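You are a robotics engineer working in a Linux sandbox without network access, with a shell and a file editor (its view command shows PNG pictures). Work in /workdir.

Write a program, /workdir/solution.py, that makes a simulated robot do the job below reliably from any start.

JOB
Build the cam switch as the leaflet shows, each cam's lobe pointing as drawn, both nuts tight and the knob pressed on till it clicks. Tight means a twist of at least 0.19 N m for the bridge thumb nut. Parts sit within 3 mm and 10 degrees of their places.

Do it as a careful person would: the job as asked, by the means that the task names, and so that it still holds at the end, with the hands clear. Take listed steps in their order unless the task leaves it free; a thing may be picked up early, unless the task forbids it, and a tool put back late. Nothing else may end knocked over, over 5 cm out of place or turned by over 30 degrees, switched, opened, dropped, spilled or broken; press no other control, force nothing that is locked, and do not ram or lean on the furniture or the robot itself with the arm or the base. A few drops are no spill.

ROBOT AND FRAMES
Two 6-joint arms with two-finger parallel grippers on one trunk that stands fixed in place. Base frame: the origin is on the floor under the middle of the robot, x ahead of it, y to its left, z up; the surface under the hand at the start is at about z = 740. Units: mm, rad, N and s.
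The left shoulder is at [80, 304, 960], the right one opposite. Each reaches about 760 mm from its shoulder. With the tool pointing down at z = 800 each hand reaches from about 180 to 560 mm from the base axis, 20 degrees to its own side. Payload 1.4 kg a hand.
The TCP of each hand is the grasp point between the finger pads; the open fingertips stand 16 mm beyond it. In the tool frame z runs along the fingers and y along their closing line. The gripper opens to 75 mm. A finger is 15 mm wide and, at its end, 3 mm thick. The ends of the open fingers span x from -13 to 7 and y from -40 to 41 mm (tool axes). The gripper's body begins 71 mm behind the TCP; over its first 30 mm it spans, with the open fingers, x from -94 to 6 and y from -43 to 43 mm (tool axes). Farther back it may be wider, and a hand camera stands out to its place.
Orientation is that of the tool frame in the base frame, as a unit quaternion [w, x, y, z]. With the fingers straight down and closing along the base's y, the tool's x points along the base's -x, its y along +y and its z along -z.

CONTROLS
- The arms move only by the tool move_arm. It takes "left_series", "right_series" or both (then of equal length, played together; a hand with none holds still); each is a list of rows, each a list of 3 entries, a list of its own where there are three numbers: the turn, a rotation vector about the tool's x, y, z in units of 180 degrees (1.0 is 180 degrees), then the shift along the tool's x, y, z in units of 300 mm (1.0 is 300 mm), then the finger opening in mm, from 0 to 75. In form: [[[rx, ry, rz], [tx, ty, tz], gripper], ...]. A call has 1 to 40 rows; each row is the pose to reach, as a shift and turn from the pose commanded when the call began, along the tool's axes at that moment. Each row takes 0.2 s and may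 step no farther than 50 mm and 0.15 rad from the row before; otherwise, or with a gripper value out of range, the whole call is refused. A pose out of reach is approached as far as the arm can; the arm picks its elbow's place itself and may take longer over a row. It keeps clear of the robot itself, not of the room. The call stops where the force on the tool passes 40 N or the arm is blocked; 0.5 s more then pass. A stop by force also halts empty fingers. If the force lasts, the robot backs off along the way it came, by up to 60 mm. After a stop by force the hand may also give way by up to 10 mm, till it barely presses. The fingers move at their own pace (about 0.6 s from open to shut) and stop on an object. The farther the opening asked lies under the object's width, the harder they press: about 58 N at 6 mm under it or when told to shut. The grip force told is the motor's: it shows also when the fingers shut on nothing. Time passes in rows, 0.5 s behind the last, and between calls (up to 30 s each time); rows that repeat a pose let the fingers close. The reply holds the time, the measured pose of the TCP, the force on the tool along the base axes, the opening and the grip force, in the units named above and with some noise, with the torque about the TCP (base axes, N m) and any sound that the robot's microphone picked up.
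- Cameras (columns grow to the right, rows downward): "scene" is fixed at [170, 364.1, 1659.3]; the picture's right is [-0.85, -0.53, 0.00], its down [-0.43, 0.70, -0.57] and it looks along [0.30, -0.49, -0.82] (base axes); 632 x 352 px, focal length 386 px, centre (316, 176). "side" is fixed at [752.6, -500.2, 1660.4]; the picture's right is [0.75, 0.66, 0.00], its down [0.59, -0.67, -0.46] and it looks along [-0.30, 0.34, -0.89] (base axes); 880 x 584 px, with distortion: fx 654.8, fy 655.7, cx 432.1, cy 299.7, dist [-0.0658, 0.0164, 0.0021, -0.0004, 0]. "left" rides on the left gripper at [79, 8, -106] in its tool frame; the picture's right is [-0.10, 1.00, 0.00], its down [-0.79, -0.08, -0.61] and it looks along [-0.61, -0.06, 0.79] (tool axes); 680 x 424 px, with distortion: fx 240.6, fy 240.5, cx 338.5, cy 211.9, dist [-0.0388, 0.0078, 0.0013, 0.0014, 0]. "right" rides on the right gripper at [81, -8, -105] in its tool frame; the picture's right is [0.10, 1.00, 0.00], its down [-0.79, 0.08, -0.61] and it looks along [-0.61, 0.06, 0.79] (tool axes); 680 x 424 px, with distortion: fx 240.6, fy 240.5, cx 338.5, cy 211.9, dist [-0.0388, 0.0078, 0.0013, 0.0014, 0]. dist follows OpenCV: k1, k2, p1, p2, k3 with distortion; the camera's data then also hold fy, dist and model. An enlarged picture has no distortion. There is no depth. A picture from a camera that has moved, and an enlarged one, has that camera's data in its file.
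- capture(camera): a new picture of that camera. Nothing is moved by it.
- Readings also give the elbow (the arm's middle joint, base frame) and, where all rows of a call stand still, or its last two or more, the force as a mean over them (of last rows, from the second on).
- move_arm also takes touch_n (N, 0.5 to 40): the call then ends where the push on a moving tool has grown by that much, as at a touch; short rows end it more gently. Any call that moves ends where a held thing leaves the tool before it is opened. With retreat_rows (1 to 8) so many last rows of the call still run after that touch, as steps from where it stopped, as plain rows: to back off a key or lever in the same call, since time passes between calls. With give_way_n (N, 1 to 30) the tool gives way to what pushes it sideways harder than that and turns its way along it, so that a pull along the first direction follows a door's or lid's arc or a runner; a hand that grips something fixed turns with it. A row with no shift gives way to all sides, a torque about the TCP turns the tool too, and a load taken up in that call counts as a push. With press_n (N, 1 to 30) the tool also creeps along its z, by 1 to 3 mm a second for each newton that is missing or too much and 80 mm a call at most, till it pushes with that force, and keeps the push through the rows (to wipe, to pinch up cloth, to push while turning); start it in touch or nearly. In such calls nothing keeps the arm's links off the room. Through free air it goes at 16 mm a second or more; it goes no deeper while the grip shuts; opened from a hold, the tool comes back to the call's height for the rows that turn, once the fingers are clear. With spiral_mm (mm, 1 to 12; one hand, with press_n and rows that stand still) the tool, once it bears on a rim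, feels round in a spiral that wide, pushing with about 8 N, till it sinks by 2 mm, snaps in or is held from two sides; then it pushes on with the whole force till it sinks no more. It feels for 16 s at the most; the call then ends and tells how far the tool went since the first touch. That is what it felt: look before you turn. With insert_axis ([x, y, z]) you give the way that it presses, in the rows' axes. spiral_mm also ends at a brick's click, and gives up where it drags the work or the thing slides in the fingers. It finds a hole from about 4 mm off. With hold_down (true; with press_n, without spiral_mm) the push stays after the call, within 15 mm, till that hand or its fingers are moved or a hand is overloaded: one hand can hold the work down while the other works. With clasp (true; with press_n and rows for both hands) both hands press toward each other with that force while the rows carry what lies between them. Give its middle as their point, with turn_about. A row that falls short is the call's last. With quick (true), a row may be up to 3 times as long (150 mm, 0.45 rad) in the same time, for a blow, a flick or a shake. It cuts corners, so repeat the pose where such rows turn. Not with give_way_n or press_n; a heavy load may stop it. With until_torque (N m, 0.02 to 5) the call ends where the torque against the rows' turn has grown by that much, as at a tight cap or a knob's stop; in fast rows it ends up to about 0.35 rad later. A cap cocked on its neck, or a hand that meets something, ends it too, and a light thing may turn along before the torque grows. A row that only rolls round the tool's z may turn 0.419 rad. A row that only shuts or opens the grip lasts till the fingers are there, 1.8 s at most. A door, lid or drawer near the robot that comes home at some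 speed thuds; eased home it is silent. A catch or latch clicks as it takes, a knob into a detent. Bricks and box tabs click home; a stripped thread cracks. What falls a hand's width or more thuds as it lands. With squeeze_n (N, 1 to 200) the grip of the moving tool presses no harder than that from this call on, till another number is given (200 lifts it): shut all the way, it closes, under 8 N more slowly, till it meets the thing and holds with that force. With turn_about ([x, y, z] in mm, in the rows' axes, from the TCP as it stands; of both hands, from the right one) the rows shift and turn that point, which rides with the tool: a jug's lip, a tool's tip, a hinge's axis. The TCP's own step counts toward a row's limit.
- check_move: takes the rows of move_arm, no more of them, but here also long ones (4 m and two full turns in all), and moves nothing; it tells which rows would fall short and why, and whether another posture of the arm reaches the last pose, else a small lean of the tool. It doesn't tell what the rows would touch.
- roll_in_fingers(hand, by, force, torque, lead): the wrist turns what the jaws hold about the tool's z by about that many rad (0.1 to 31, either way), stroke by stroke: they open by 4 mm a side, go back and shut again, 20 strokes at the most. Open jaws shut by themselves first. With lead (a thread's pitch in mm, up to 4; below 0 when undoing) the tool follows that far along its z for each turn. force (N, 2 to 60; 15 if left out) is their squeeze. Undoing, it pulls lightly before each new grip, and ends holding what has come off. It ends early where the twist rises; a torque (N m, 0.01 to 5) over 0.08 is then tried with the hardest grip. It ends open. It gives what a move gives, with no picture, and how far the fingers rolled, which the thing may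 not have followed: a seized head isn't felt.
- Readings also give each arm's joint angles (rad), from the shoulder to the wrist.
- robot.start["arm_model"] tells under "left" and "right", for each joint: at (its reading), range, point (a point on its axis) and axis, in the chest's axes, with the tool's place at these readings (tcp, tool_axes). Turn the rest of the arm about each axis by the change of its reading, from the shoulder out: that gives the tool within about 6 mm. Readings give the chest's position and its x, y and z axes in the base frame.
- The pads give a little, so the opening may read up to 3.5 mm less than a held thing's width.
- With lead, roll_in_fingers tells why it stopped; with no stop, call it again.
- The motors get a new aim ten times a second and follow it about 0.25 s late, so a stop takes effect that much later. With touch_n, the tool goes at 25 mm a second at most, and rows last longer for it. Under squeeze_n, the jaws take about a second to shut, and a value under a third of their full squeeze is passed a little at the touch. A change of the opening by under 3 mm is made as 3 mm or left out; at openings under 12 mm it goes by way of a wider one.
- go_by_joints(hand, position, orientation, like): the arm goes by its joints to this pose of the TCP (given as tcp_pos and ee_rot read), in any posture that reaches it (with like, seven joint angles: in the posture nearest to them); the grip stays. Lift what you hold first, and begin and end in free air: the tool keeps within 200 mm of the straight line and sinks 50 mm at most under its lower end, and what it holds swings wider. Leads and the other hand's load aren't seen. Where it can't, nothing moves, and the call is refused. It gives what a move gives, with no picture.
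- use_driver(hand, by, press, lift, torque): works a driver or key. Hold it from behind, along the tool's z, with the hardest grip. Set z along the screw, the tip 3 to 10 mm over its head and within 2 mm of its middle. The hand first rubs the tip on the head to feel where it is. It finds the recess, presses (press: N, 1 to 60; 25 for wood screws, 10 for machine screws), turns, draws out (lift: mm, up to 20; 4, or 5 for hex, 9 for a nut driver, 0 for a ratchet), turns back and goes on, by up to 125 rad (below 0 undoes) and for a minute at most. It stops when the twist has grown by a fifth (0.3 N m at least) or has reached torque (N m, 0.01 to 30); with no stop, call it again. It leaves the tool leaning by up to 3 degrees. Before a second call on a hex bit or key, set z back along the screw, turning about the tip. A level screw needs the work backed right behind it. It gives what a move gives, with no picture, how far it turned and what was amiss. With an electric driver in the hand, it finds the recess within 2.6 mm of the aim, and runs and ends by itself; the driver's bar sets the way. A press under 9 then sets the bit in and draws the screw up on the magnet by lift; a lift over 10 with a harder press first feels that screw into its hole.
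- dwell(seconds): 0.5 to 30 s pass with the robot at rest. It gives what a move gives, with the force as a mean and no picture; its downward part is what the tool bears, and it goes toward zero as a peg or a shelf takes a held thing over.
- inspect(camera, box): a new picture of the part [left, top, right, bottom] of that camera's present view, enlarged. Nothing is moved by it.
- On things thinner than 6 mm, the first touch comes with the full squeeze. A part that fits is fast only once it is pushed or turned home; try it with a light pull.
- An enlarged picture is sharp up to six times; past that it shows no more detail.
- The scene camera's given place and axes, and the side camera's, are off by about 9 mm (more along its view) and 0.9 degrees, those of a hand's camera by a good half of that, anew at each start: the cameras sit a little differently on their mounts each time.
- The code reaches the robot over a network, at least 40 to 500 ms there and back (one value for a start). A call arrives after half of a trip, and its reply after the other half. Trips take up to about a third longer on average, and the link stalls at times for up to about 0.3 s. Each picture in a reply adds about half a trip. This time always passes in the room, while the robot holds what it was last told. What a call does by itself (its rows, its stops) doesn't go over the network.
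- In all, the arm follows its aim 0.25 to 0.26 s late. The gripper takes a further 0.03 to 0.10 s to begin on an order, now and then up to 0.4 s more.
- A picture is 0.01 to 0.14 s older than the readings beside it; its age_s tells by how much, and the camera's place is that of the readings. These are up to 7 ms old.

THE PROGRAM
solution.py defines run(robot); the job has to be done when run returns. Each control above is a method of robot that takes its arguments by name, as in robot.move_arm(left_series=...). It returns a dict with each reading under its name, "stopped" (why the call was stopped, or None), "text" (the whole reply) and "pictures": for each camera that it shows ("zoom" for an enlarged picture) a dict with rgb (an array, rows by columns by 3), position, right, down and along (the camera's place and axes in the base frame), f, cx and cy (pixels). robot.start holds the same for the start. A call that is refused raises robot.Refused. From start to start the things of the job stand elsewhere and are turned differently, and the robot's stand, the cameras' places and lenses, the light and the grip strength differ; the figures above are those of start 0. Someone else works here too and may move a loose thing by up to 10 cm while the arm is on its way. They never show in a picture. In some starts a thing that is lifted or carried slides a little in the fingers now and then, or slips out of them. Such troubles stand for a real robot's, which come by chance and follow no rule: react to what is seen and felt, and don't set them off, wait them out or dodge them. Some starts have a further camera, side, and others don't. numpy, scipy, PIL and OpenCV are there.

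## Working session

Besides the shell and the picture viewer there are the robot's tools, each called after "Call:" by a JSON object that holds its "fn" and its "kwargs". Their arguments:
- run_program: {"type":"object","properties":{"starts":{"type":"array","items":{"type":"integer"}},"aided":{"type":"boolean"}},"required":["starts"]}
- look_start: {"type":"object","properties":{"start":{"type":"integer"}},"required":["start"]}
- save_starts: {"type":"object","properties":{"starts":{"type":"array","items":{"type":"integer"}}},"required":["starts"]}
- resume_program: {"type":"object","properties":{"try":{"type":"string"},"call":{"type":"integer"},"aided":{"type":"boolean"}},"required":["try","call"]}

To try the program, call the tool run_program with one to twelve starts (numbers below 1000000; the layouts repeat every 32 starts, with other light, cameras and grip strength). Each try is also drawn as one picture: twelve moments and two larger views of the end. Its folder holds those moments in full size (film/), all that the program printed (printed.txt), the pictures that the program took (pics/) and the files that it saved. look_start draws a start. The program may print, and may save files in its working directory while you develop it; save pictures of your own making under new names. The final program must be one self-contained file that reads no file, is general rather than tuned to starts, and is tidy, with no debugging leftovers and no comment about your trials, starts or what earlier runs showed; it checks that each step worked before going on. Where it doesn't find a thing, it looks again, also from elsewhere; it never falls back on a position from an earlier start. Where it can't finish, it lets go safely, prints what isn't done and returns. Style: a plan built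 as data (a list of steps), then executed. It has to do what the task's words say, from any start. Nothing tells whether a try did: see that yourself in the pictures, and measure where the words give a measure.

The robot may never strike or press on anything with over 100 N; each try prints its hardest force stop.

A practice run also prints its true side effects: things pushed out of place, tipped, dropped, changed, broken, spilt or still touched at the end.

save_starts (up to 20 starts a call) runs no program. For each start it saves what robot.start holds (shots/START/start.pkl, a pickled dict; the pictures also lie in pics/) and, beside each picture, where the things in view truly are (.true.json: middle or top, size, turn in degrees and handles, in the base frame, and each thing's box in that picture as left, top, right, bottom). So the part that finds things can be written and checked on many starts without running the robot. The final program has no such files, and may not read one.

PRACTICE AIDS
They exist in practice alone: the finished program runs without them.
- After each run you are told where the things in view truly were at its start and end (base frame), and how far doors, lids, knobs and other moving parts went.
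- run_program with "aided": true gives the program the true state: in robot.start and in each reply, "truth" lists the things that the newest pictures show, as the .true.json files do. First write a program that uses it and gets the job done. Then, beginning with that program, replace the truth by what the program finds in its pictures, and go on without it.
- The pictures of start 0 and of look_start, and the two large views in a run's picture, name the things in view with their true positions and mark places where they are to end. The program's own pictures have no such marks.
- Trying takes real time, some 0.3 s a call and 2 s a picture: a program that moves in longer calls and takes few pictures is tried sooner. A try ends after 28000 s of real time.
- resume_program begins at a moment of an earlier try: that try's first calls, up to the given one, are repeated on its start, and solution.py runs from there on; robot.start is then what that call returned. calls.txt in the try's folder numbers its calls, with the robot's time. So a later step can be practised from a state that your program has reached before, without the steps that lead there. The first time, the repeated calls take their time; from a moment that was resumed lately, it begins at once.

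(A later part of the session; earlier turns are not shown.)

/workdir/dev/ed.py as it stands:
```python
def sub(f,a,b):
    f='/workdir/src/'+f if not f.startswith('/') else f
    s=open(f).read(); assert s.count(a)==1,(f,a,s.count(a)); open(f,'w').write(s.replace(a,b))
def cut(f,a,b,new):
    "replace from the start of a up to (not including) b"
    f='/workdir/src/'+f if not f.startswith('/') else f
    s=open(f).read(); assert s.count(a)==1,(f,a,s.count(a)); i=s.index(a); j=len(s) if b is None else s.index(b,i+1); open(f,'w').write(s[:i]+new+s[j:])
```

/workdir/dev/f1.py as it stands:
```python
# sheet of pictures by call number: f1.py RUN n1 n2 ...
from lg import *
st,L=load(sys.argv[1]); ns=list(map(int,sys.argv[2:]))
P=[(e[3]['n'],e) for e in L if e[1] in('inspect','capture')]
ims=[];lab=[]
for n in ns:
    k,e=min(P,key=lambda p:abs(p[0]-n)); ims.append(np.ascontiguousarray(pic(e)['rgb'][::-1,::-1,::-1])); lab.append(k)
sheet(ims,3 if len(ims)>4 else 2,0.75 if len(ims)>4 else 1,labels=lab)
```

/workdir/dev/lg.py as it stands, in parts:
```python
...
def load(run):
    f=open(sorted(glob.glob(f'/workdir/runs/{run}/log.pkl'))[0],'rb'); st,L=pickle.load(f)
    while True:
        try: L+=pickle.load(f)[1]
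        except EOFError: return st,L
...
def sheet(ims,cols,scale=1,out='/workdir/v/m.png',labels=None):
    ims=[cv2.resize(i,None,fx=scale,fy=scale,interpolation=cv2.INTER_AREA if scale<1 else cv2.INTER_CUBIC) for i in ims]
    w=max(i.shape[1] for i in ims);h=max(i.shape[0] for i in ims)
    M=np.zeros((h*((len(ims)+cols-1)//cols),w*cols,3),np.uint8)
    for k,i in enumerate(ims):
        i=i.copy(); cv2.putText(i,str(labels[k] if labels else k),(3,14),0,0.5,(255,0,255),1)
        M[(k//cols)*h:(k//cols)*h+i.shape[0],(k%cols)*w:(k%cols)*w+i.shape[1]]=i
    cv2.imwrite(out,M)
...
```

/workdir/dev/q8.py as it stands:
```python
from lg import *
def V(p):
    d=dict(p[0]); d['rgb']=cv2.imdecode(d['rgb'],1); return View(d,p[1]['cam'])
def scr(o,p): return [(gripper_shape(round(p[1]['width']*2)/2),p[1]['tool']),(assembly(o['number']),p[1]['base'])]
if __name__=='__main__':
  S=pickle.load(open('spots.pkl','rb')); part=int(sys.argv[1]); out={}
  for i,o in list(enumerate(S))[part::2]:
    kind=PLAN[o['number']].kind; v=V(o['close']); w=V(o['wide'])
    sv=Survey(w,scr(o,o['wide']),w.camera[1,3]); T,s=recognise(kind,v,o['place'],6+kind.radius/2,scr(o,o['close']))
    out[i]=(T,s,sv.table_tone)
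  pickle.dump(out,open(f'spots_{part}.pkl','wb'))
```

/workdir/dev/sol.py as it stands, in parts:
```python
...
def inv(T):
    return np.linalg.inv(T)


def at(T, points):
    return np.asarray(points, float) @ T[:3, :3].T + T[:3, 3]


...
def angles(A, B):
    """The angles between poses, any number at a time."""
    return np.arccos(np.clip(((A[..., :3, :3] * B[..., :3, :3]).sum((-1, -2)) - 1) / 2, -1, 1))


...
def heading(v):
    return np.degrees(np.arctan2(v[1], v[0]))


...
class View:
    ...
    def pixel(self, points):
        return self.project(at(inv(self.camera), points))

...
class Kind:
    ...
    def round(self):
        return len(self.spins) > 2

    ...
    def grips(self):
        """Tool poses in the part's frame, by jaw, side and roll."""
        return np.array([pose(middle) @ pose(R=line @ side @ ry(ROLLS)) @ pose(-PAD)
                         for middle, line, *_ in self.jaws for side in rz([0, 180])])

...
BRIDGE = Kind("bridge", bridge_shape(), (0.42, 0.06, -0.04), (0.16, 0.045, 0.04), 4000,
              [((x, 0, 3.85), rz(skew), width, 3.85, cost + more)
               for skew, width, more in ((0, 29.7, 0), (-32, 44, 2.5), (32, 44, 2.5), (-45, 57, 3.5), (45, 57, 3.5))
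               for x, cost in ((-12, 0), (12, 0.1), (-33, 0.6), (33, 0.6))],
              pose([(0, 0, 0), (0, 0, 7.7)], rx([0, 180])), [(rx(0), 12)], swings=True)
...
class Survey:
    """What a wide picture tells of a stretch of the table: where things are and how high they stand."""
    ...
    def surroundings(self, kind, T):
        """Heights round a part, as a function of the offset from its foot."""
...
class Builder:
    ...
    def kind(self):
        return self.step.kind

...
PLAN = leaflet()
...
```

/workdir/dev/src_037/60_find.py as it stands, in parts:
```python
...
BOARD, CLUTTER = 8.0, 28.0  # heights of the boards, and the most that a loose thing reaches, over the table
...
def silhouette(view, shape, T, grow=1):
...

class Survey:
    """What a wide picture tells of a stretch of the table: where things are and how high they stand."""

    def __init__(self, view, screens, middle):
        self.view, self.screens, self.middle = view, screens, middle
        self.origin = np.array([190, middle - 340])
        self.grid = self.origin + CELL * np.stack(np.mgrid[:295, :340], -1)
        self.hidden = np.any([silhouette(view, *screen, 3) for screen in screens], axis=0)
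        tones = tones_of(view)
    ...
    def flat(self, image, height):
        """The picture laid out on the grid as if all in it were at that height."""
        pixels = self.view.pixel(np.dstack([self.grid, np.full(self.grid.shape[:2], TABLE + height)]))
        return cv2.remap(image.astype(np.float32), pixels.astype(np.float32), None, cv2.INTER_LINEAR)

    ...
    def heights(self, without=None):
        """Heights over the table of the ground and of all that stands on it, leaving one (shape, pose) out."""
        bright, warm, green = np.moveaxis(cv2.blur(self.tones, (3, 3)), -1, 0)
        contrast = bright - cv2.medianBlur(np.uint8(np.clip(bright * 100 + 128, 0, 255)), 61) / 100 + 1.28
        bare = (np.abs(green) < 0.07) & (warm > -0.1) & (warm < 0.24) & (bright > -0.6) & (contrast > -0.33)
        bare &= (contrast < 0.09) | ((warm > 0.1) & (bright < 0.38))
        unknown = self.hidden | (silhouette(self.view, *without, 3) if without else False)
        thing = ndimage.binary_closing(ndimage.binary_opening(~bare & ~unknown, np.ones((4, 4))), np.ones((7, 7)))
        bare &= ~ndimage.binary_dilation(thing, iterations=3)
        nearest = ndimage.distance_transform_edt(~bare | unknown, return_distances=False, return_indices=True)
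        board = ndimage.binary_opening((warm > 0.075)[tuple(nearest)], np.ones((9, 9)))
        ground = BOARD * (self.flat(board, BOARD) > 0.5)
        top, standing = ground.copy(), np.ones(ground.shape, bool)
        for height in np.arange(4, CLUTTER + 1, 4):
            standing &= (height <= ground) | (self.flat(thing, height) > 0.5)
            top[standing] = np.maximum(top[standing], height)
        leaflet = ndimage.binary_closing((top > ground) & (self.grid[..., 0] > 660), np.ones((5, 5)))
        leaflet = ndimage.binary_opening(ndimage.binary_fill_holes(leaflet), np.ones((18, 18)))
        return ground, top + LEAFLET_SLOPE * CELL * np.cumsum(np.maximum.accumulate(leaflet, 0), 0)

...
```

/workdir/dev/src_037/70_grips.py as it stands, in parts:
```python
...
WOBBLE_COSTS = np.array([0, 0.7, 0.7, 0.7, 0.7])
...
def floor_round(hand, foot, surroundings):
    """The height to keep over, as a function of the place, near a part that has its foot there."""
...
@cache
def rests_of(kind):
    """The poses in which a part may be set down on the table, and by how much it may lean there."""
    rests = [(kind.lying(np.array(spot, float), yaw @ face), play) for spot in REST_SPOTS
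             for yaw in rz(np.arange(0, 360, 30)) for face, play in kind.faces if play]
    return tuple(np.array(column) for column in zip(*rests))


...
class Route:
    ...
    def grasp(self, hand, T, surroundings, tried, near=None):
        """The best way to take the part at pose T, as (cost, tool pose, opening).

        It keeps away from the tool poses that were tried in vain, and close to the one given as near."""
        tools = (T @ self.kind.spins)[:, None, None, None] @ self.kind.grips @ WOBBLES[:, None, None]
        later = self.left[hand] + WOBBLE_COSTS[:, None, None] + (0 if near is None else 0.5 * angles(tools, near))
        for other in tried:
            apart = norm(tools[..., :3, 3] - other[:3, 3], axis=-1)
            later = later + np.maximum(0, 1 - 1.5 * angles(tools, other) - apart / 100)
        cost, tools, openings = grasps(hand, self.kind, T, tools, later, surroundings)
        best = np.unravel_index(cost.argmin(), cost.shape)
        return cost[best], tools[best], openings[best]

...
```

```bash
cd /workdir; sed -n 20,150p src/10_geom.py
```

```text
UP = np.array([0.0, 0.0, 1.0])
norm = np.linalg.norm


class Trouble(Exception):
    """Something did not go as planned; the step may be tried again."""


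# ---------------------------------------------------------------- poses

def turn(vector):
    return cv2.Rodrigues(np.asarray(vector, float))[0]


def turn_of(R):
    return Rotation.from_matrix(R[:3, :3]).as_rotvec()


def spin(axis, angle):
    """Turns about the x, y or z axis (0, 1, 2), one for each angle."""
    R = np.zeros(np.shape(angle) + (3, 3))
    i, j = (axis + 1) % 3, (axis + 2) % 3
    R[..., axis, axis] = 1
    R[..., i, i] = R[..., j, j] = np.cos(angle)
    R[..., j, i] = np.sin(angle)
    R[..., i, j] = -np.sin(angle)
    return R


def rx(degrees):
    return spin(0, np.radians(degrees))


def ry(degrees):
    return spin(1, np.radians(degrees))


def rz(degrees):
    return spin(2, np.radians(degrees))


def pose(p=(0, 0, 0), R=np.eye(3)):
    T = np.zeros(np.broadcast_shapes(np.shape(p)[:-1], np.shape(R)[:-2]) + (4, 4))
    T[..., :3, :3], T[..., :3, 3], T[..., 3, 3] = R, p, 1
    return T


def inv(T):
    return np.linalg.inv(T)


def at(T, points):
    return np.asarray(points, float) @ T[:3, :3].T + T[:3, 3]


def shifted(T, by):
    return pose(T[..., :3, 3] + by, T[..., :3, :3])


def about(point, R):
    """The motion that turns by R about a point."""
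    return pose(point - R @ point, R)


def blend(A, B, share):
    return pose(A[:3, 3] + share * (B[:3, 3] - A[:3, 3]), A[:3, :3] @ turn(share * turn_of(inv(A) @ B)))


def unit(v):
    return v / max(norm(v), 1e-9)


def degrees_of(T):
    return np.degrees(norm(turn_of(T)))


def angles(A, B):
    """The angles between poses, any number at a time."""
    return np.arccos(np.clip(((A[..., :3, :3] * B[..., :3, :3]).sum((-1, -2)) - 1) / 2, -1, 1))


def degrees_between(a, b):
    return np.degrees(np.arccos(np.clip(unit(a) @ unit(b), -1, 1)))


def lean(tools):
    """Degrees by which the fingers are off straight down."""
    return np.degrees(np.arccos(np.clip(-tools[..., 2, 2], -1, 1)))


def heading(v):
    return np.degrees(np.arctan2(v[1], v[0]))


def wrapped(degrees):
    return (degrees + 180) % 360 - 180


def pointing(yaw, tilt):
    """Tool axes with a level closing line; the fingers point down and by tilt toward yaw."""
    return rz(yaw) @ ry(180 - tilt)
```

```bash
cd /workdir/dev; python3 - <<'E'
from ed import *
sub('70_grips.py','''        later = self.left[hand] + WOBBLE_COSTS[:, None, None] + (0 if near is None else 0.5 * angles(tools, near))
''','''        later = self.left[hand] + WOBBLE_COSTS[:, None, None] + (0 if near is None else 0.5 * angles(tools, near))
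        if self.kind.swings:
            later = later + 1.5 * knocks(hand, self.kind, T, surroundings)[:, None, :, None]
''')
sub('70_grips.py','''@cache
def rests_of(kind):''','''def knocks(hand, kind, T, surroundings):
    """Whether a part at pose T would swing against something as the fingers shut, by spin and row of the grips."""
    foot, swings = kind.foot(T), kind.grips[:, 0] @ inv(kind.grips[kind.held_as, 0])
    corners = np.array([[at(spun @ swing, kind.shape.corners) for swing in swings] for spun in T @ kind.spins])
    return floor_round(hand, foot, surroundings)(corners).max(-1) > foot[2] + 12


@cache
def rests_of(kind):''')
E
cd ..; dev/build.sh; cd dev; export OMP_NUM_THREADS=1 OPENBLAS_NUM_THREADS=1; (python3 q13.py gb 0 bridge & python3 q13.py gb 1 bridge; wait) 2>&1 | tail; cat > q16.py <<'E'
from lg import *
F=pickle.load(open('fetches.pkl','rb')); A,B=[pickle.load(open(a+'_0.pkl','rb'))|pickle.load(open(a+'_1.pkl','rb')) for a in sys.argv[1:3]]
for i,b in sorted(B.items()):
    if abs(b['cost']-A[i]['cost'])>0.01 or b['jaw']>3: print(i,F[i]['run'],at(F[i]['T'],BRIDGE.middle).round(),round(heading(F[i]['T'][:3,0])),*A[i].values(),'->',*b.values())
print(len(B))
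E
python3 q16.py ga gb
```

```text
12 031_start52 [ 656. -341.  742.] 71 left inf 0 0 0.0 179 -2.53 -119 -> right 6.4 0 9 5.8 42 0.27 42
13 031_start52 [ 653. -339.  741.] 70 right 7.36 3 4 6.5 48 0.31 30 -> right 6.48 0 6 3.5 36 0.17 58
14 031_start52 [ 658. -335.  745.] 71 left inf 0 0 0.0 179 -2.53 -118 -> right 6.42 0 13 4.2 37 0.25 54
15 031_start52 [ 652. -340.  742.] 70 right 6.17 0 5 3.9 35 0.13 58 -> right 5.84 0 9 4.3 41 0.28 43
75 033_start55 [ 592. -135.  750.] -90 left inf 0 0 0.0 179 -1.0 -118 -> right 7.73 2 12 6.2 30 0.23 70
125 033_start58 [ 643. -222.  748.] -66 right 5.52 0 4 4.8 42 0.26 52 -> right 5.52 0 4 4.8 42 0.26 52
158 033_start75 [ 638. -237.  749.] 79 right 7.09 0 5 1.8 45 0.22 40 -> right 7.09 0 8 1.8 45 0.22 40
174 033_start77 [ 641. -194.  751.] -80 right 8.39 2 4 4.0 50 0.07 28 -> right 8.39 2 4 4.0 50 0.07 28
209 033_start81 [ 632. -209.  750.] 104 right 8.1 2 5 5.1 39 0.11 56 -> right 7.99 2 13 4.9 32 0.14 74
241 033_start84 [ 657. -341.  742.] 71 left inf 0 0 0.0 179 -2.52 -121 -> right 6.56 0 17 4.9 37 0.27 57
242 033_start84 [ 657. -341.  742.] 71 left inf 0 0 0.0 179 -2.52 -121 -> right 6.57 0 17 4.9 37 0.27 56
243 033_start84 [ 654. -338.  741.] 70 left inf 0 0 0.0 179 -2.52 -121 -> right 6.46 2 12 5.2 32 0.04 68
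244 033_start84 [ 654. -338.  741.] 70 left inf 0 0 0.0 179 -2.52 -121 -> right 6.45 2 16 5.1 32 0.04 68
245 033_start84 [ 655. -339.  742.] 70 left inf 0 0 0.0 179 -2.52 -121 -> right 6.48 0 13 4.6 36 0.28 58
246 033_start84 [ 655. -339.  742.] 70 left inf 0 0 0.0 179 -2.52 -121 -> right 6.51 0 13 4.7 36 0.27 58
247 033_start84 [ 652. -339.  742.] 70 right 7.33 2 5 5.1 50 0.03 26 -> right 6.39 2 16 5.1 32 0.06 68
248 033_start84 [ 656. -341.  742.] 70 left inf 0 0 0.0 179 -2.52 -121 -> right 6.51 0 13 4.7 36 0.27 58
249 033_start84 [ 656. -340.  742.] 70 left inf 0 0 0.0 179 -2.52 -121 -> right 6.51 0 13 4.7 36 0.27 57
250 033_start84 [ 653. -338.  741.] 71 right 7.54 2 5 5.1 50 0.04 26 -> right 6.42 2 16 5.3 32 0.06 68
402 035_start67 [ 617. -146.  750.] 95 right 5.78 0 5 4.6 36 0.24 63 -> right 5.78 0 8 4.6 36 0.24 63
418 035_start68 [ 475. -366.  745.] -8 left inf 0 0 0.0 179 -2.44 -112 -> right 10.11 3 19 4.6 25 0.68 82
419 035_start68 [ 476. -366.  744.] -8 left inf 0 0 0.0 179 -2.44 -111 -> right 10.11 3 19 4.6 25 0.68 81
421 035_start68 [ 465. -354.  744.] -9 left inf 0 0 0.0 179 -0.94 -112 -> right 9.44 2 6 4.0 8 0.69 122
488 037_start116 [ 657. -341.  741.] 71 right 7.64 2 5 5.1 49 0.05 26 -> right 6.56 0 10 4.7 36 0.17 56
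489 037_start116 [ 655. -340.  742.] 70 left inf 0 0 0.0 179 -2.52 -115 -> right 6.21 0 9 5.0 36 0.11 57
490 037_start116 [ 655. -340.  742.] 70 left inf 0 0 0.0 179 -2.52 -115 -> right 6.2 0 9 5.0 36 0.11 57
491 037_start116 [ 651. -339.  741.] 70 right 7.2 2 5 5.1 50 0.05 26 -> right 6.16 2 16 4.9 32 0.08 67
492 037_start116 [ 655. -340.  742.] 70 right 7.35 2 4 5.1 50 0.03 26 -> right 6.4 2 16 5.4 32 0.05 67
493 037_start116 [ 655. -340.  742.] 70 right 7.54 2 5 5.1 50 0.04 26 -> right 6.42 2 16 5.5 32 0.06 67
494 037_start116 [ 654. -341.  742.] 70 right 7.32 2 5 5.1 50 0.04 26 -> right 6.34 2 16 5.2 32 0.06 67
495 037_start116 [ 654. -340.  742.] 70 right 7.51 2 5 5.1 50 0.04 26 -> right 6.4 2 16 5.4 32 0.06 67
496 037_start116 [ 670. -344.  741.] 96 right 5.76 0 5 4.5 49 0.19 27 -> right 5.76 0 8 4.5 49 0.19 27
545 037_start89 [ 607. -285.  752.] -91 right 3.44 0 5 4.0 29 0.16 74 -> right 3.44 0 8 4.0 29 0.16 74
561 037_start90 [ 642. -222.  748.] -66 right 5.56 0 4 5.0 42 0.24 50 -> right 5.56 0 4 5.0 42 0.24 50
69
```

```bash
cd /workdir; grep -A22 "step 12" runs/035_start68/trace.txt | cut -c1-140; grep -A8 "step 12" runs/033_start55/trace.txt | cut -c1-140; python3 dev/f1.py 035_start68 604 605 625 627 629 635; cp v/m.png v/m1.png; python3 dev/f1.py 033_start55 605 606 608 610
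```

```text
[602 1000] === step 12 bridge
[605 1007] spot bridge [ 470.62 -362.85  753.  ] 0.82 True
[605 1007] fetch bridge left [inf inf] [ 475.54 -365.92  740.75] 1.2 178.8 45.7
[606 1007] spot bridge [ 683.44 -145.42  753.  ] 0.69 False
[607 1007] spot bridge [496.47 -10.96 753.  ] 0.6 False
[608 1007] spot bridge [ 472.59 -363.93  753.  ] 0.82 True
[608 1007] fetch bridge left [inf inf] [ 475.73 -365.93  740.42] 1.22 178.78 45.7
[609 1007] spot bridge [ 507.53 -260.52  753.  ] 0.24 True
[610 1007] spot bridge [ 514.39 -153.2   753.  ] 0.33 True
[613 1027] spot bridge [ 555.33 -417.36  753.  ] 0.13 False
[614 1027] spot bridge [ 447.86 -355.88  753.  ] 0.75 False
[617 1039] spot bridge [494.3   -0.25 753.  ] 0.54 False
[618 1039] spot bridge [347.26 222.45 753.  ] 0.47 False
[619 1039] spot bridge [676.49  84.73 753.  ] 0.5 True
[619 1039] fetch bridge left [inf inf] [696.07  57.44 786.7 ] 4.66 175.34 45.7
[622 1052] spot bridge [ 658.32 -162.96  753.  ] 0.62 False
[623 1052] spot bridge [621.94 150.92 753.  ] 0.77 False
[624 1052] spot bridge [573.9   22.52 753.  ] 0.66 False
[625 1052] spot bridge [ 424.83 -333.4   753.  ] 0.74 True
[625 1052] fetch bridge right [ inf 5.67] [ 465.34 -353.79  739.95] 0.73 17.28 45.7
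[627 1070] again 0.89 [ 10.26 -11.92  -0.05] [-0.85 -0.32  0.41]
[629 1073] again 0.88 [-0.87 -1.43 -0.15] [ 0.04 -0.13 -0.2 ]
[629 1073]   lineup 0 1.98 [ 1.14  0.06  0.63 -0.03] -8.6
[602 1019] === step 12 bridge
[606 1030] spot bridge [ 588.65 -134.83  753.  ] 0.87 True
[606 1030] fetch bridge right [inf 3.7] [ 591.96 -134.56  745.98] 0.53 24.72 45.7
[608 1041] again 0.92 [-1.73  0.94 -0.96] [-0.05 -2.01 -0.01]
[610 1044] again 0.91 [1.18 0.01 0.05] [ 0.15  2.22 -0.01]
[610 1044]   lineup 0 4.08 [ 0.6  -1.08  0.14 -0.15] -5.42
[611 1046]   lineup 1 0.4 [ 0.55 -0.04  0.12 -0.04] -5.04
[612 1046] again 0.91 [-0.38  0.63 -0.15] [-0.   -0.21  0.2 ]
[612 1046]   lineup 0 1.07 [ 0.6   0.2   0.02 -0.3 ] -5.46
```

View /workdir/v/m1.png

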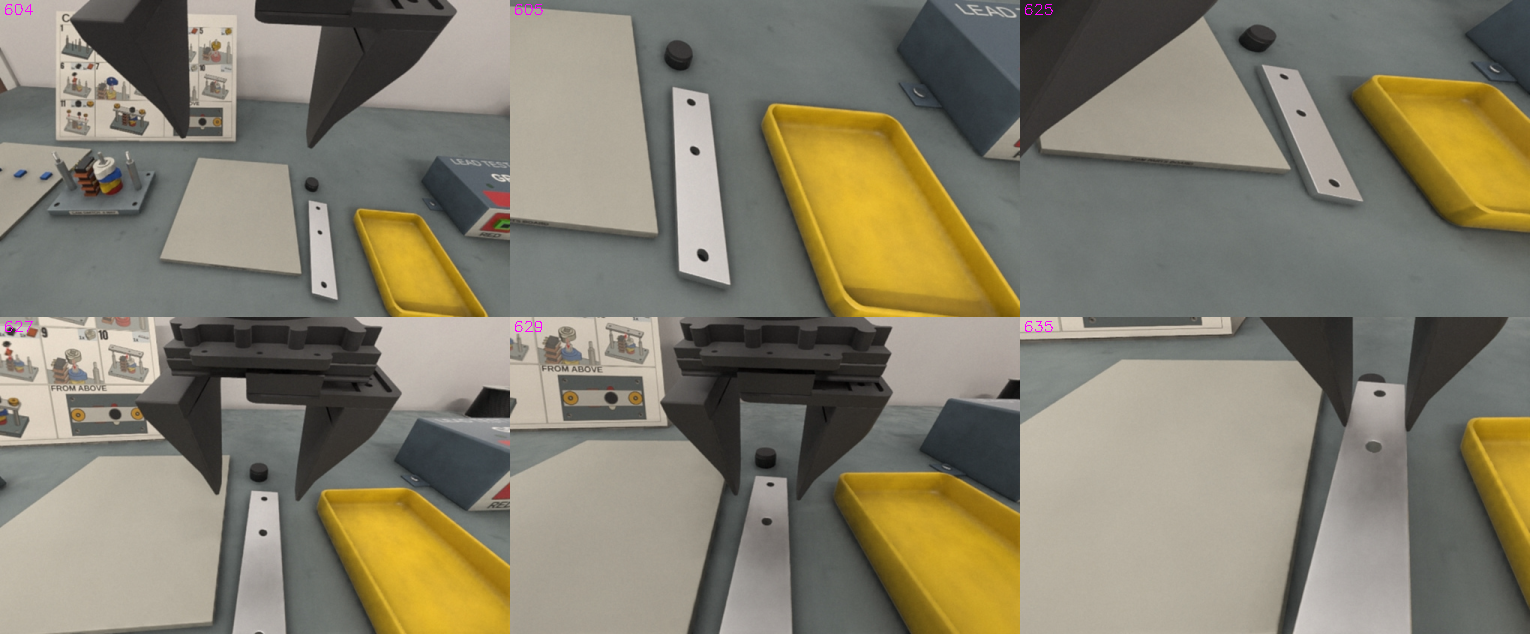

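View /workdir/v/m.png

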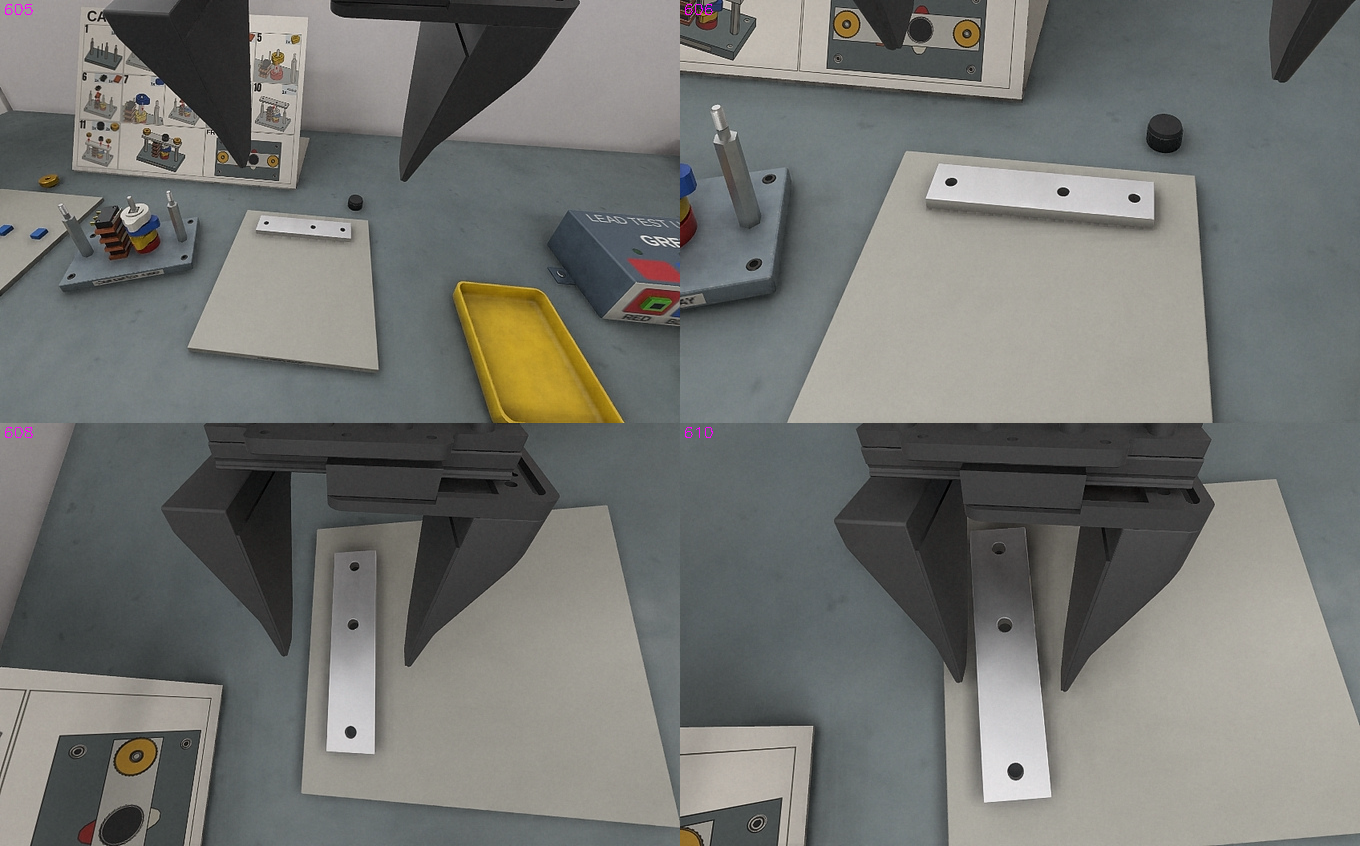

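```bash
cd /workdir/dev; cat > q17.py <<'E'
from q13 import *
ims=[]
for i in map(int,sys.argv[1:]):
    o=F[i]; kind=PLAN[o['number']].kind; w=V(o['wide']); sv=Survey(w,scr(o,o['wide']),w.camera[1,3]); T=o['T']
    sur=sv.surroundings(kind,T); g=np.stack(np.mgrid[-100:100:0.5,-100:100:0.5],-1); h=sur(g); foot=kind.foot(T)
    im=cv2.applyColorMap(np.uint8(np.clip((h+8)*7,0,255)),cv2.COLORMAP_JET)
    px=((at(T,kind.shape.corners)[:,:2]-foot[:2]+100)*2)[:,::-1].astype(np.int32); cv2.polylines(im,[cv2.convexHull(px)],True,(255,255,255),1)
    P=np.dstack([g+foot[:2],np.full(g.shape[:2],foot[2])]); ph=cv2.remap(np.ascontiguousarray(w.rgb[...,::-1]),w.pixel(P).astype(np.float32),None,cv2.INTER_LINEAR)
    ims+=[im[::-1,::-1],ph[::-1,::-1]]; print(i,foot,h.min())
sheet(ims,4,0.9)
E
python3 q17.py 75 418 421 488 241 12 174 158
```

```text
Traceback (most recent call last):
  File "/workdir/dev/q17.py", line 5, in <module>
    sur=sv.surroundings(kind,T); g=np.stack(np.mgrid[-100:100:0.5,-100:100:0.5],-1); h=sur(g); foot=kind.foot(T)
                                                                                       ~~~^^^
  File "/workdir/dev/sol.py", line 1221, in <lambda>
    return lambda offsets: top[self.cells(place + offsets)]
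                                          ~~~~~~^~~~~~~~~
ValueError: operands could not be broadcast together with shapes (3,) (400,400,2) 
```

View /workdir/v/m.png

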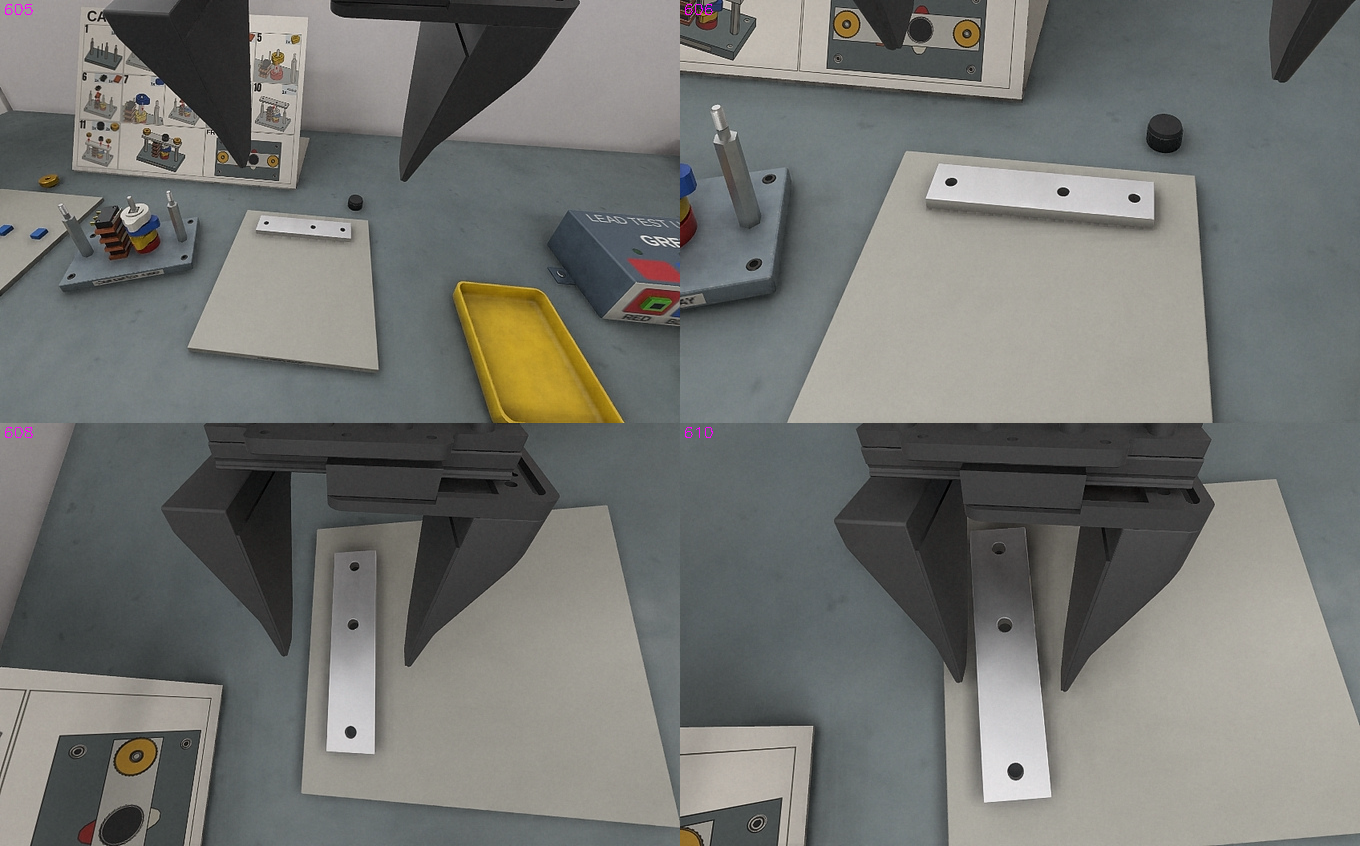

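```bash
cd /workdir/dev; sed -i 's/h=sur(g)/h=sur(np.dstack([g,0*g[...,0]]))/' q17.py; python3 q17.py 75 418 421 488 241 12 174 158
```

```text
75 [ 591.97 -134.53  745.42] 0.0
418 [ 475.5  -365.8   740.49] 0.0
421 [ 465.41 -353.83  739.04] 0.0
488 [ 656.59 -341.    737.01] 0.0
241 [ 656.7  -340.86  737.47] 0.0
12 [ 655.92 -340.52  737.43] 0.0
174 [ 640.64 -193.94  740.84] 0.0
158 [ 637.77 -237.48  737.98] 0.0
```

View /workdir/v/m.png

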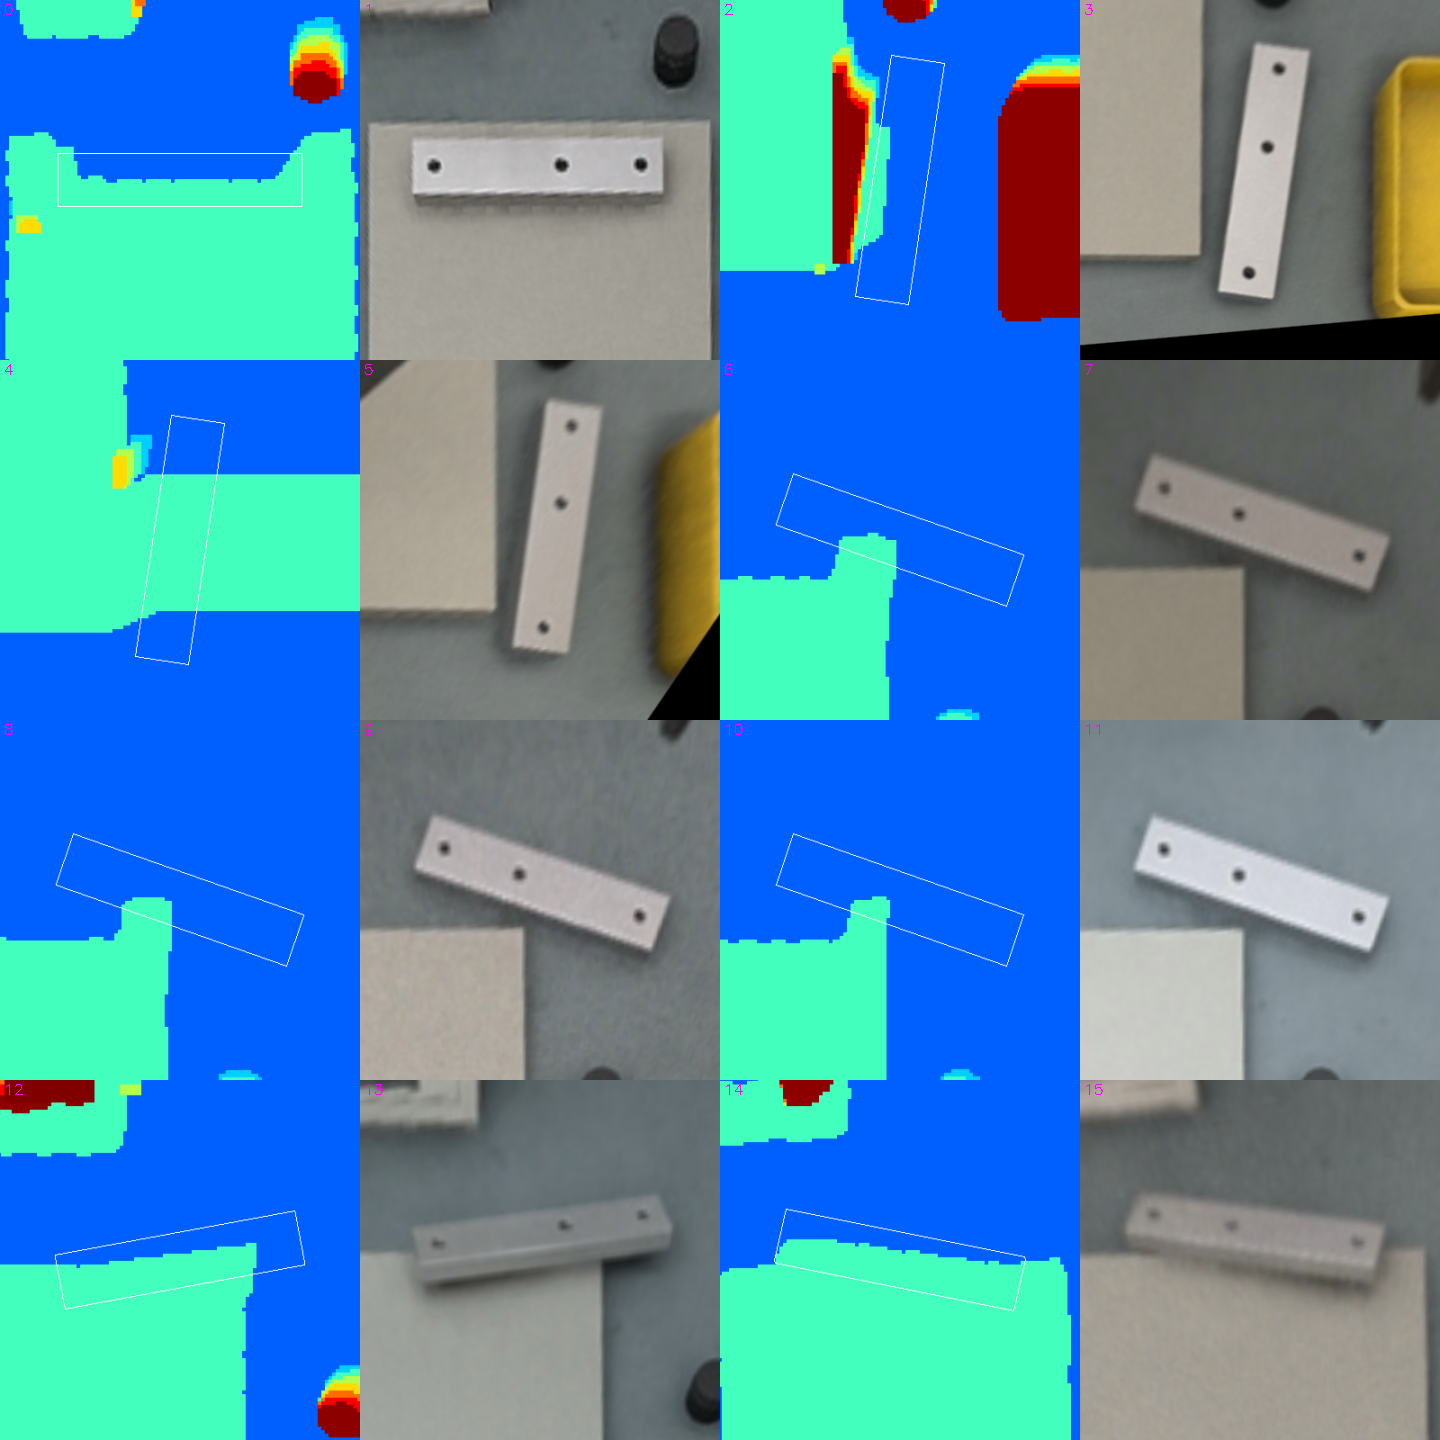

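```bash
cd /workdir/dev; python3 - <<'E'
from ed import *
cut('60_find.py','''        contrast = bright - cv2.medianBlur''','''        top, standing = ground.copy()''','''        unknown = self.hidden | (silhouette(self.view, *without, 3) if without else False)
        contrast = bright - cv2.medianBlur(np.uint8(np.clip(bright * ~unknown * 100 + 128, 0, 255)), 61) / 100 + 1.28
        bare = (np.abs(green) < 0.07) & (warm > -0.1) & (warm < 0.24) & (bright > -0.6) & (contrast > -0.33)
        bare &= (contrast < 0.09) | ((warm > 0.1) & (bright < 0.38))
        thing = ndimage.binary_closing(ndimage.binary_opening(~bare & ~unknown, np.ones((4, 4))), np.ones((7, 7)))
        bare &= ~ndimage.binary_dilation(thing, iterations=3) & ~unknown
        ground = BOARD * (self.flat(completed(warm > 0.075, bare), BOARD) > 0.5)
''')
sub('60_find.py','''class Survey:''','''def completed(mask, known):
    """A mask of convex things, filled in where it is not known."""
    nearest = ndimage.distance_transform_edt(~known, return_distances=False, return_indices=True)
    labels = ndimage.label(ndimage.binary_opening(mask[tuple(nearest)], np.ones((9, 9))))[0] * known
    hulls = np.zeros(mask.shape, np.uint8)
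    for label in np.unique(labels[labels > 0]):
        cv2.fillConvexPoly(hulls, cv2.convexHull(cv2.findNonZero(np.uint8(labels == label))), 1)
    return (hulls > 0) & (mask | ~known)


class Survey:''')
E
cd ..; grep -n "heights(" src/*.py; dev/build.sh; cd dev; python3 q17.py 75 418 421 488 241 12 174 158
```

```text
src/60_find.py:83:    def heights(self, without=None):
src/60_find.py:107:        ground, top = self.heights((kind.shape, T))
75 [ 591.97 -134.53  745.42] -8.0
418 [ 475.5  -365.8   740.49] 0.0
421 [ 465.41 -353.83  739.04] -8.0
488 [ 656.59 -341.    737.01] 0.0
241 [ 656.7  -340.86  737.47] 0.0
12 [ 655.92 -340.52  737.43] 0.0
174 [ 640.64 -193.94  740.84] 0.0
158 [ 637.77 -237.48  737.98] 0.0
```

View /workdir/v/m.png

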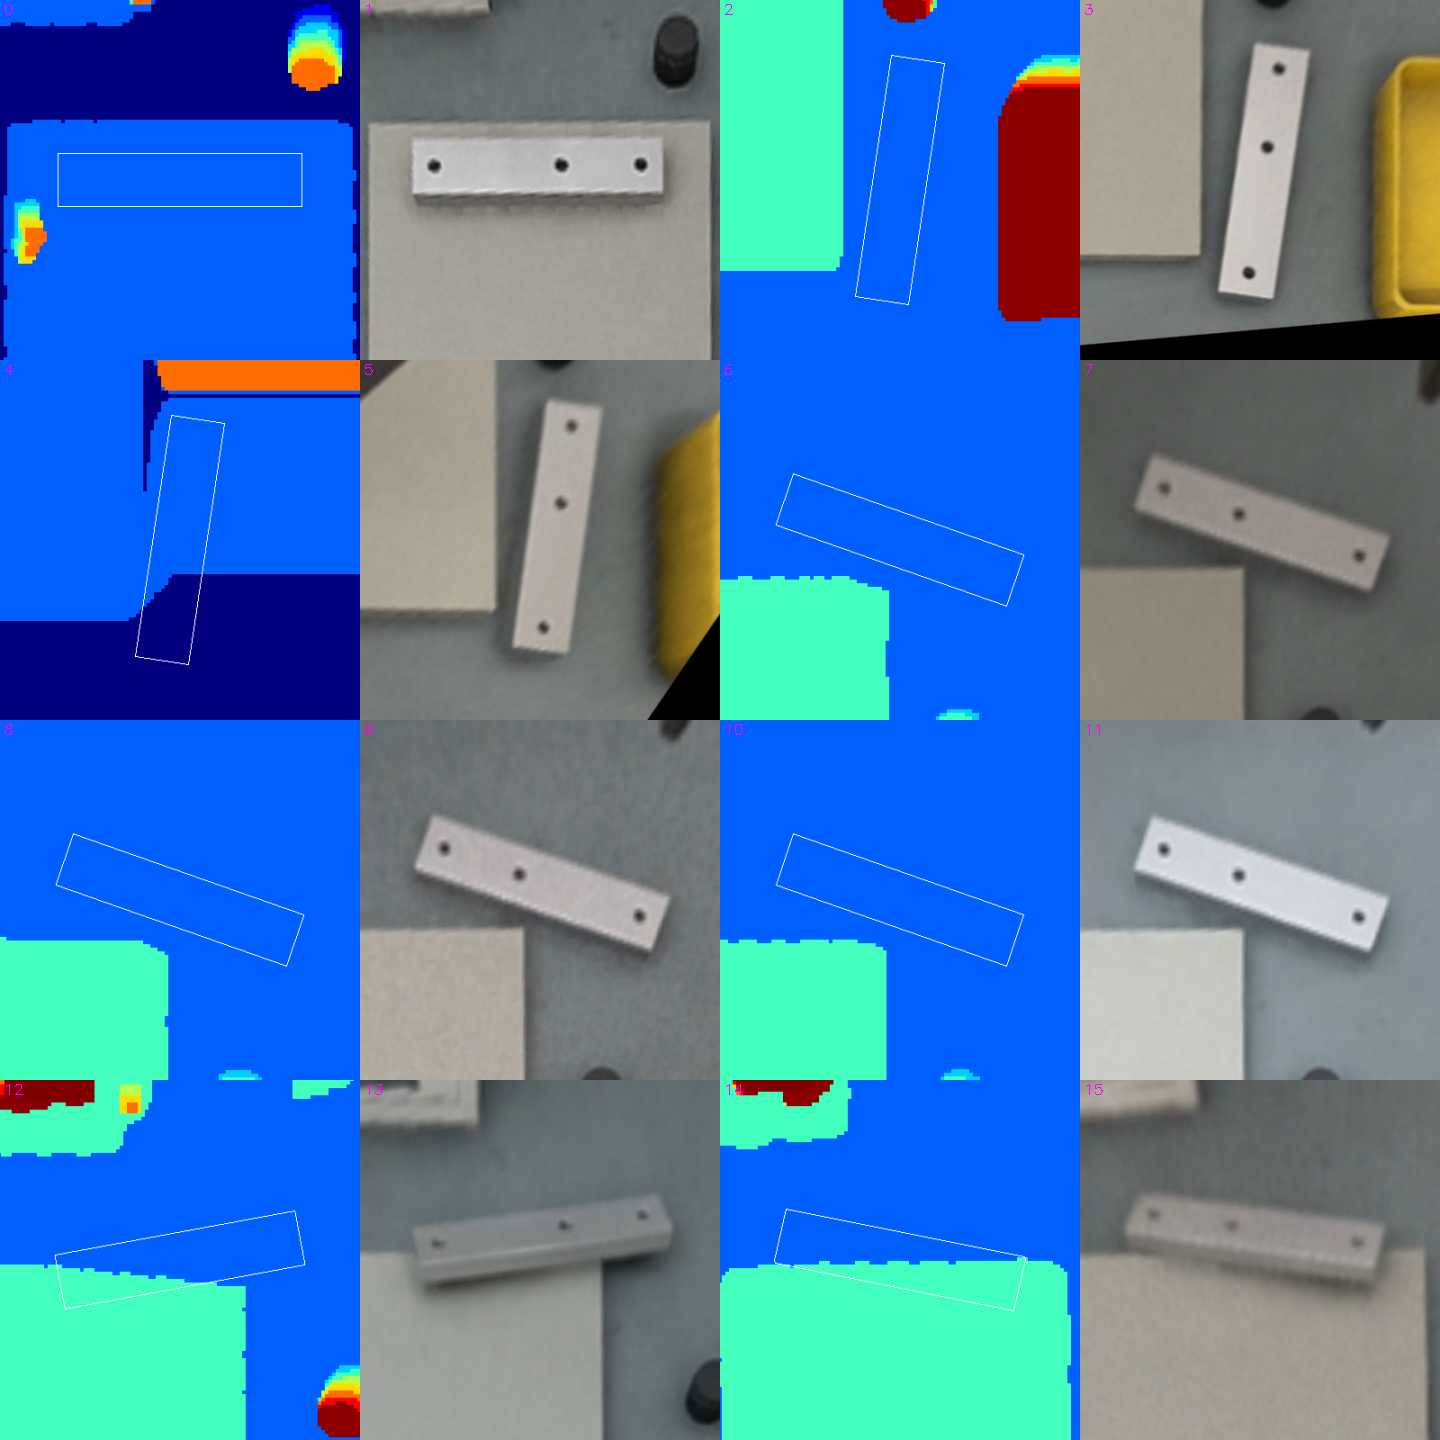

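```bash
cd /workdir/dev; python3 - <<'E'
from ed import *
cut('60_find.py','''    def heights(self, without=None):''','''        thing = ndimage.binary_closing''','''    def heights(self, without):
        """Heights over the table of the ground and of all that stands on it, leaving one (shape, pose) out."""
        bright, warm, green = np.moveaxis(cv2.blur(self.tones, (3, 3)), -1, 0)
        unknown = self.hidden | silhouette(self.view, *without, 3)
        contrasts = np.array([bright - cv2.medianBlur(np.uint8(np.clip(image * 100 + 128, 0, 255)), 61) / 100 + 1.28
                              for image in (bright, bright * ~unknown)])
        bare = (np.abs(green) < 0.07) & (warm > -0.1) & (warm < 0.24) & (bright > -0.6) & (contrasts.max(0) > -0.33)
        bare &= (contrasts.min(0) < 0.09) | ((warm > 0.1) & (bright < 0.38))
''')
E
cd ..; dev/build.sh; cd dev; export OMP_NUM_THREADS=1 OPENBLAS_NUM_THREADS=1; (python3 q13.py gc 0 & python3 q13.py gc 1; wait) 2>&1 | tail
```

```text
Still running in the background as job /tmp/bash_jobs.1000/6c286d39fdf0 (pid 13054).
```

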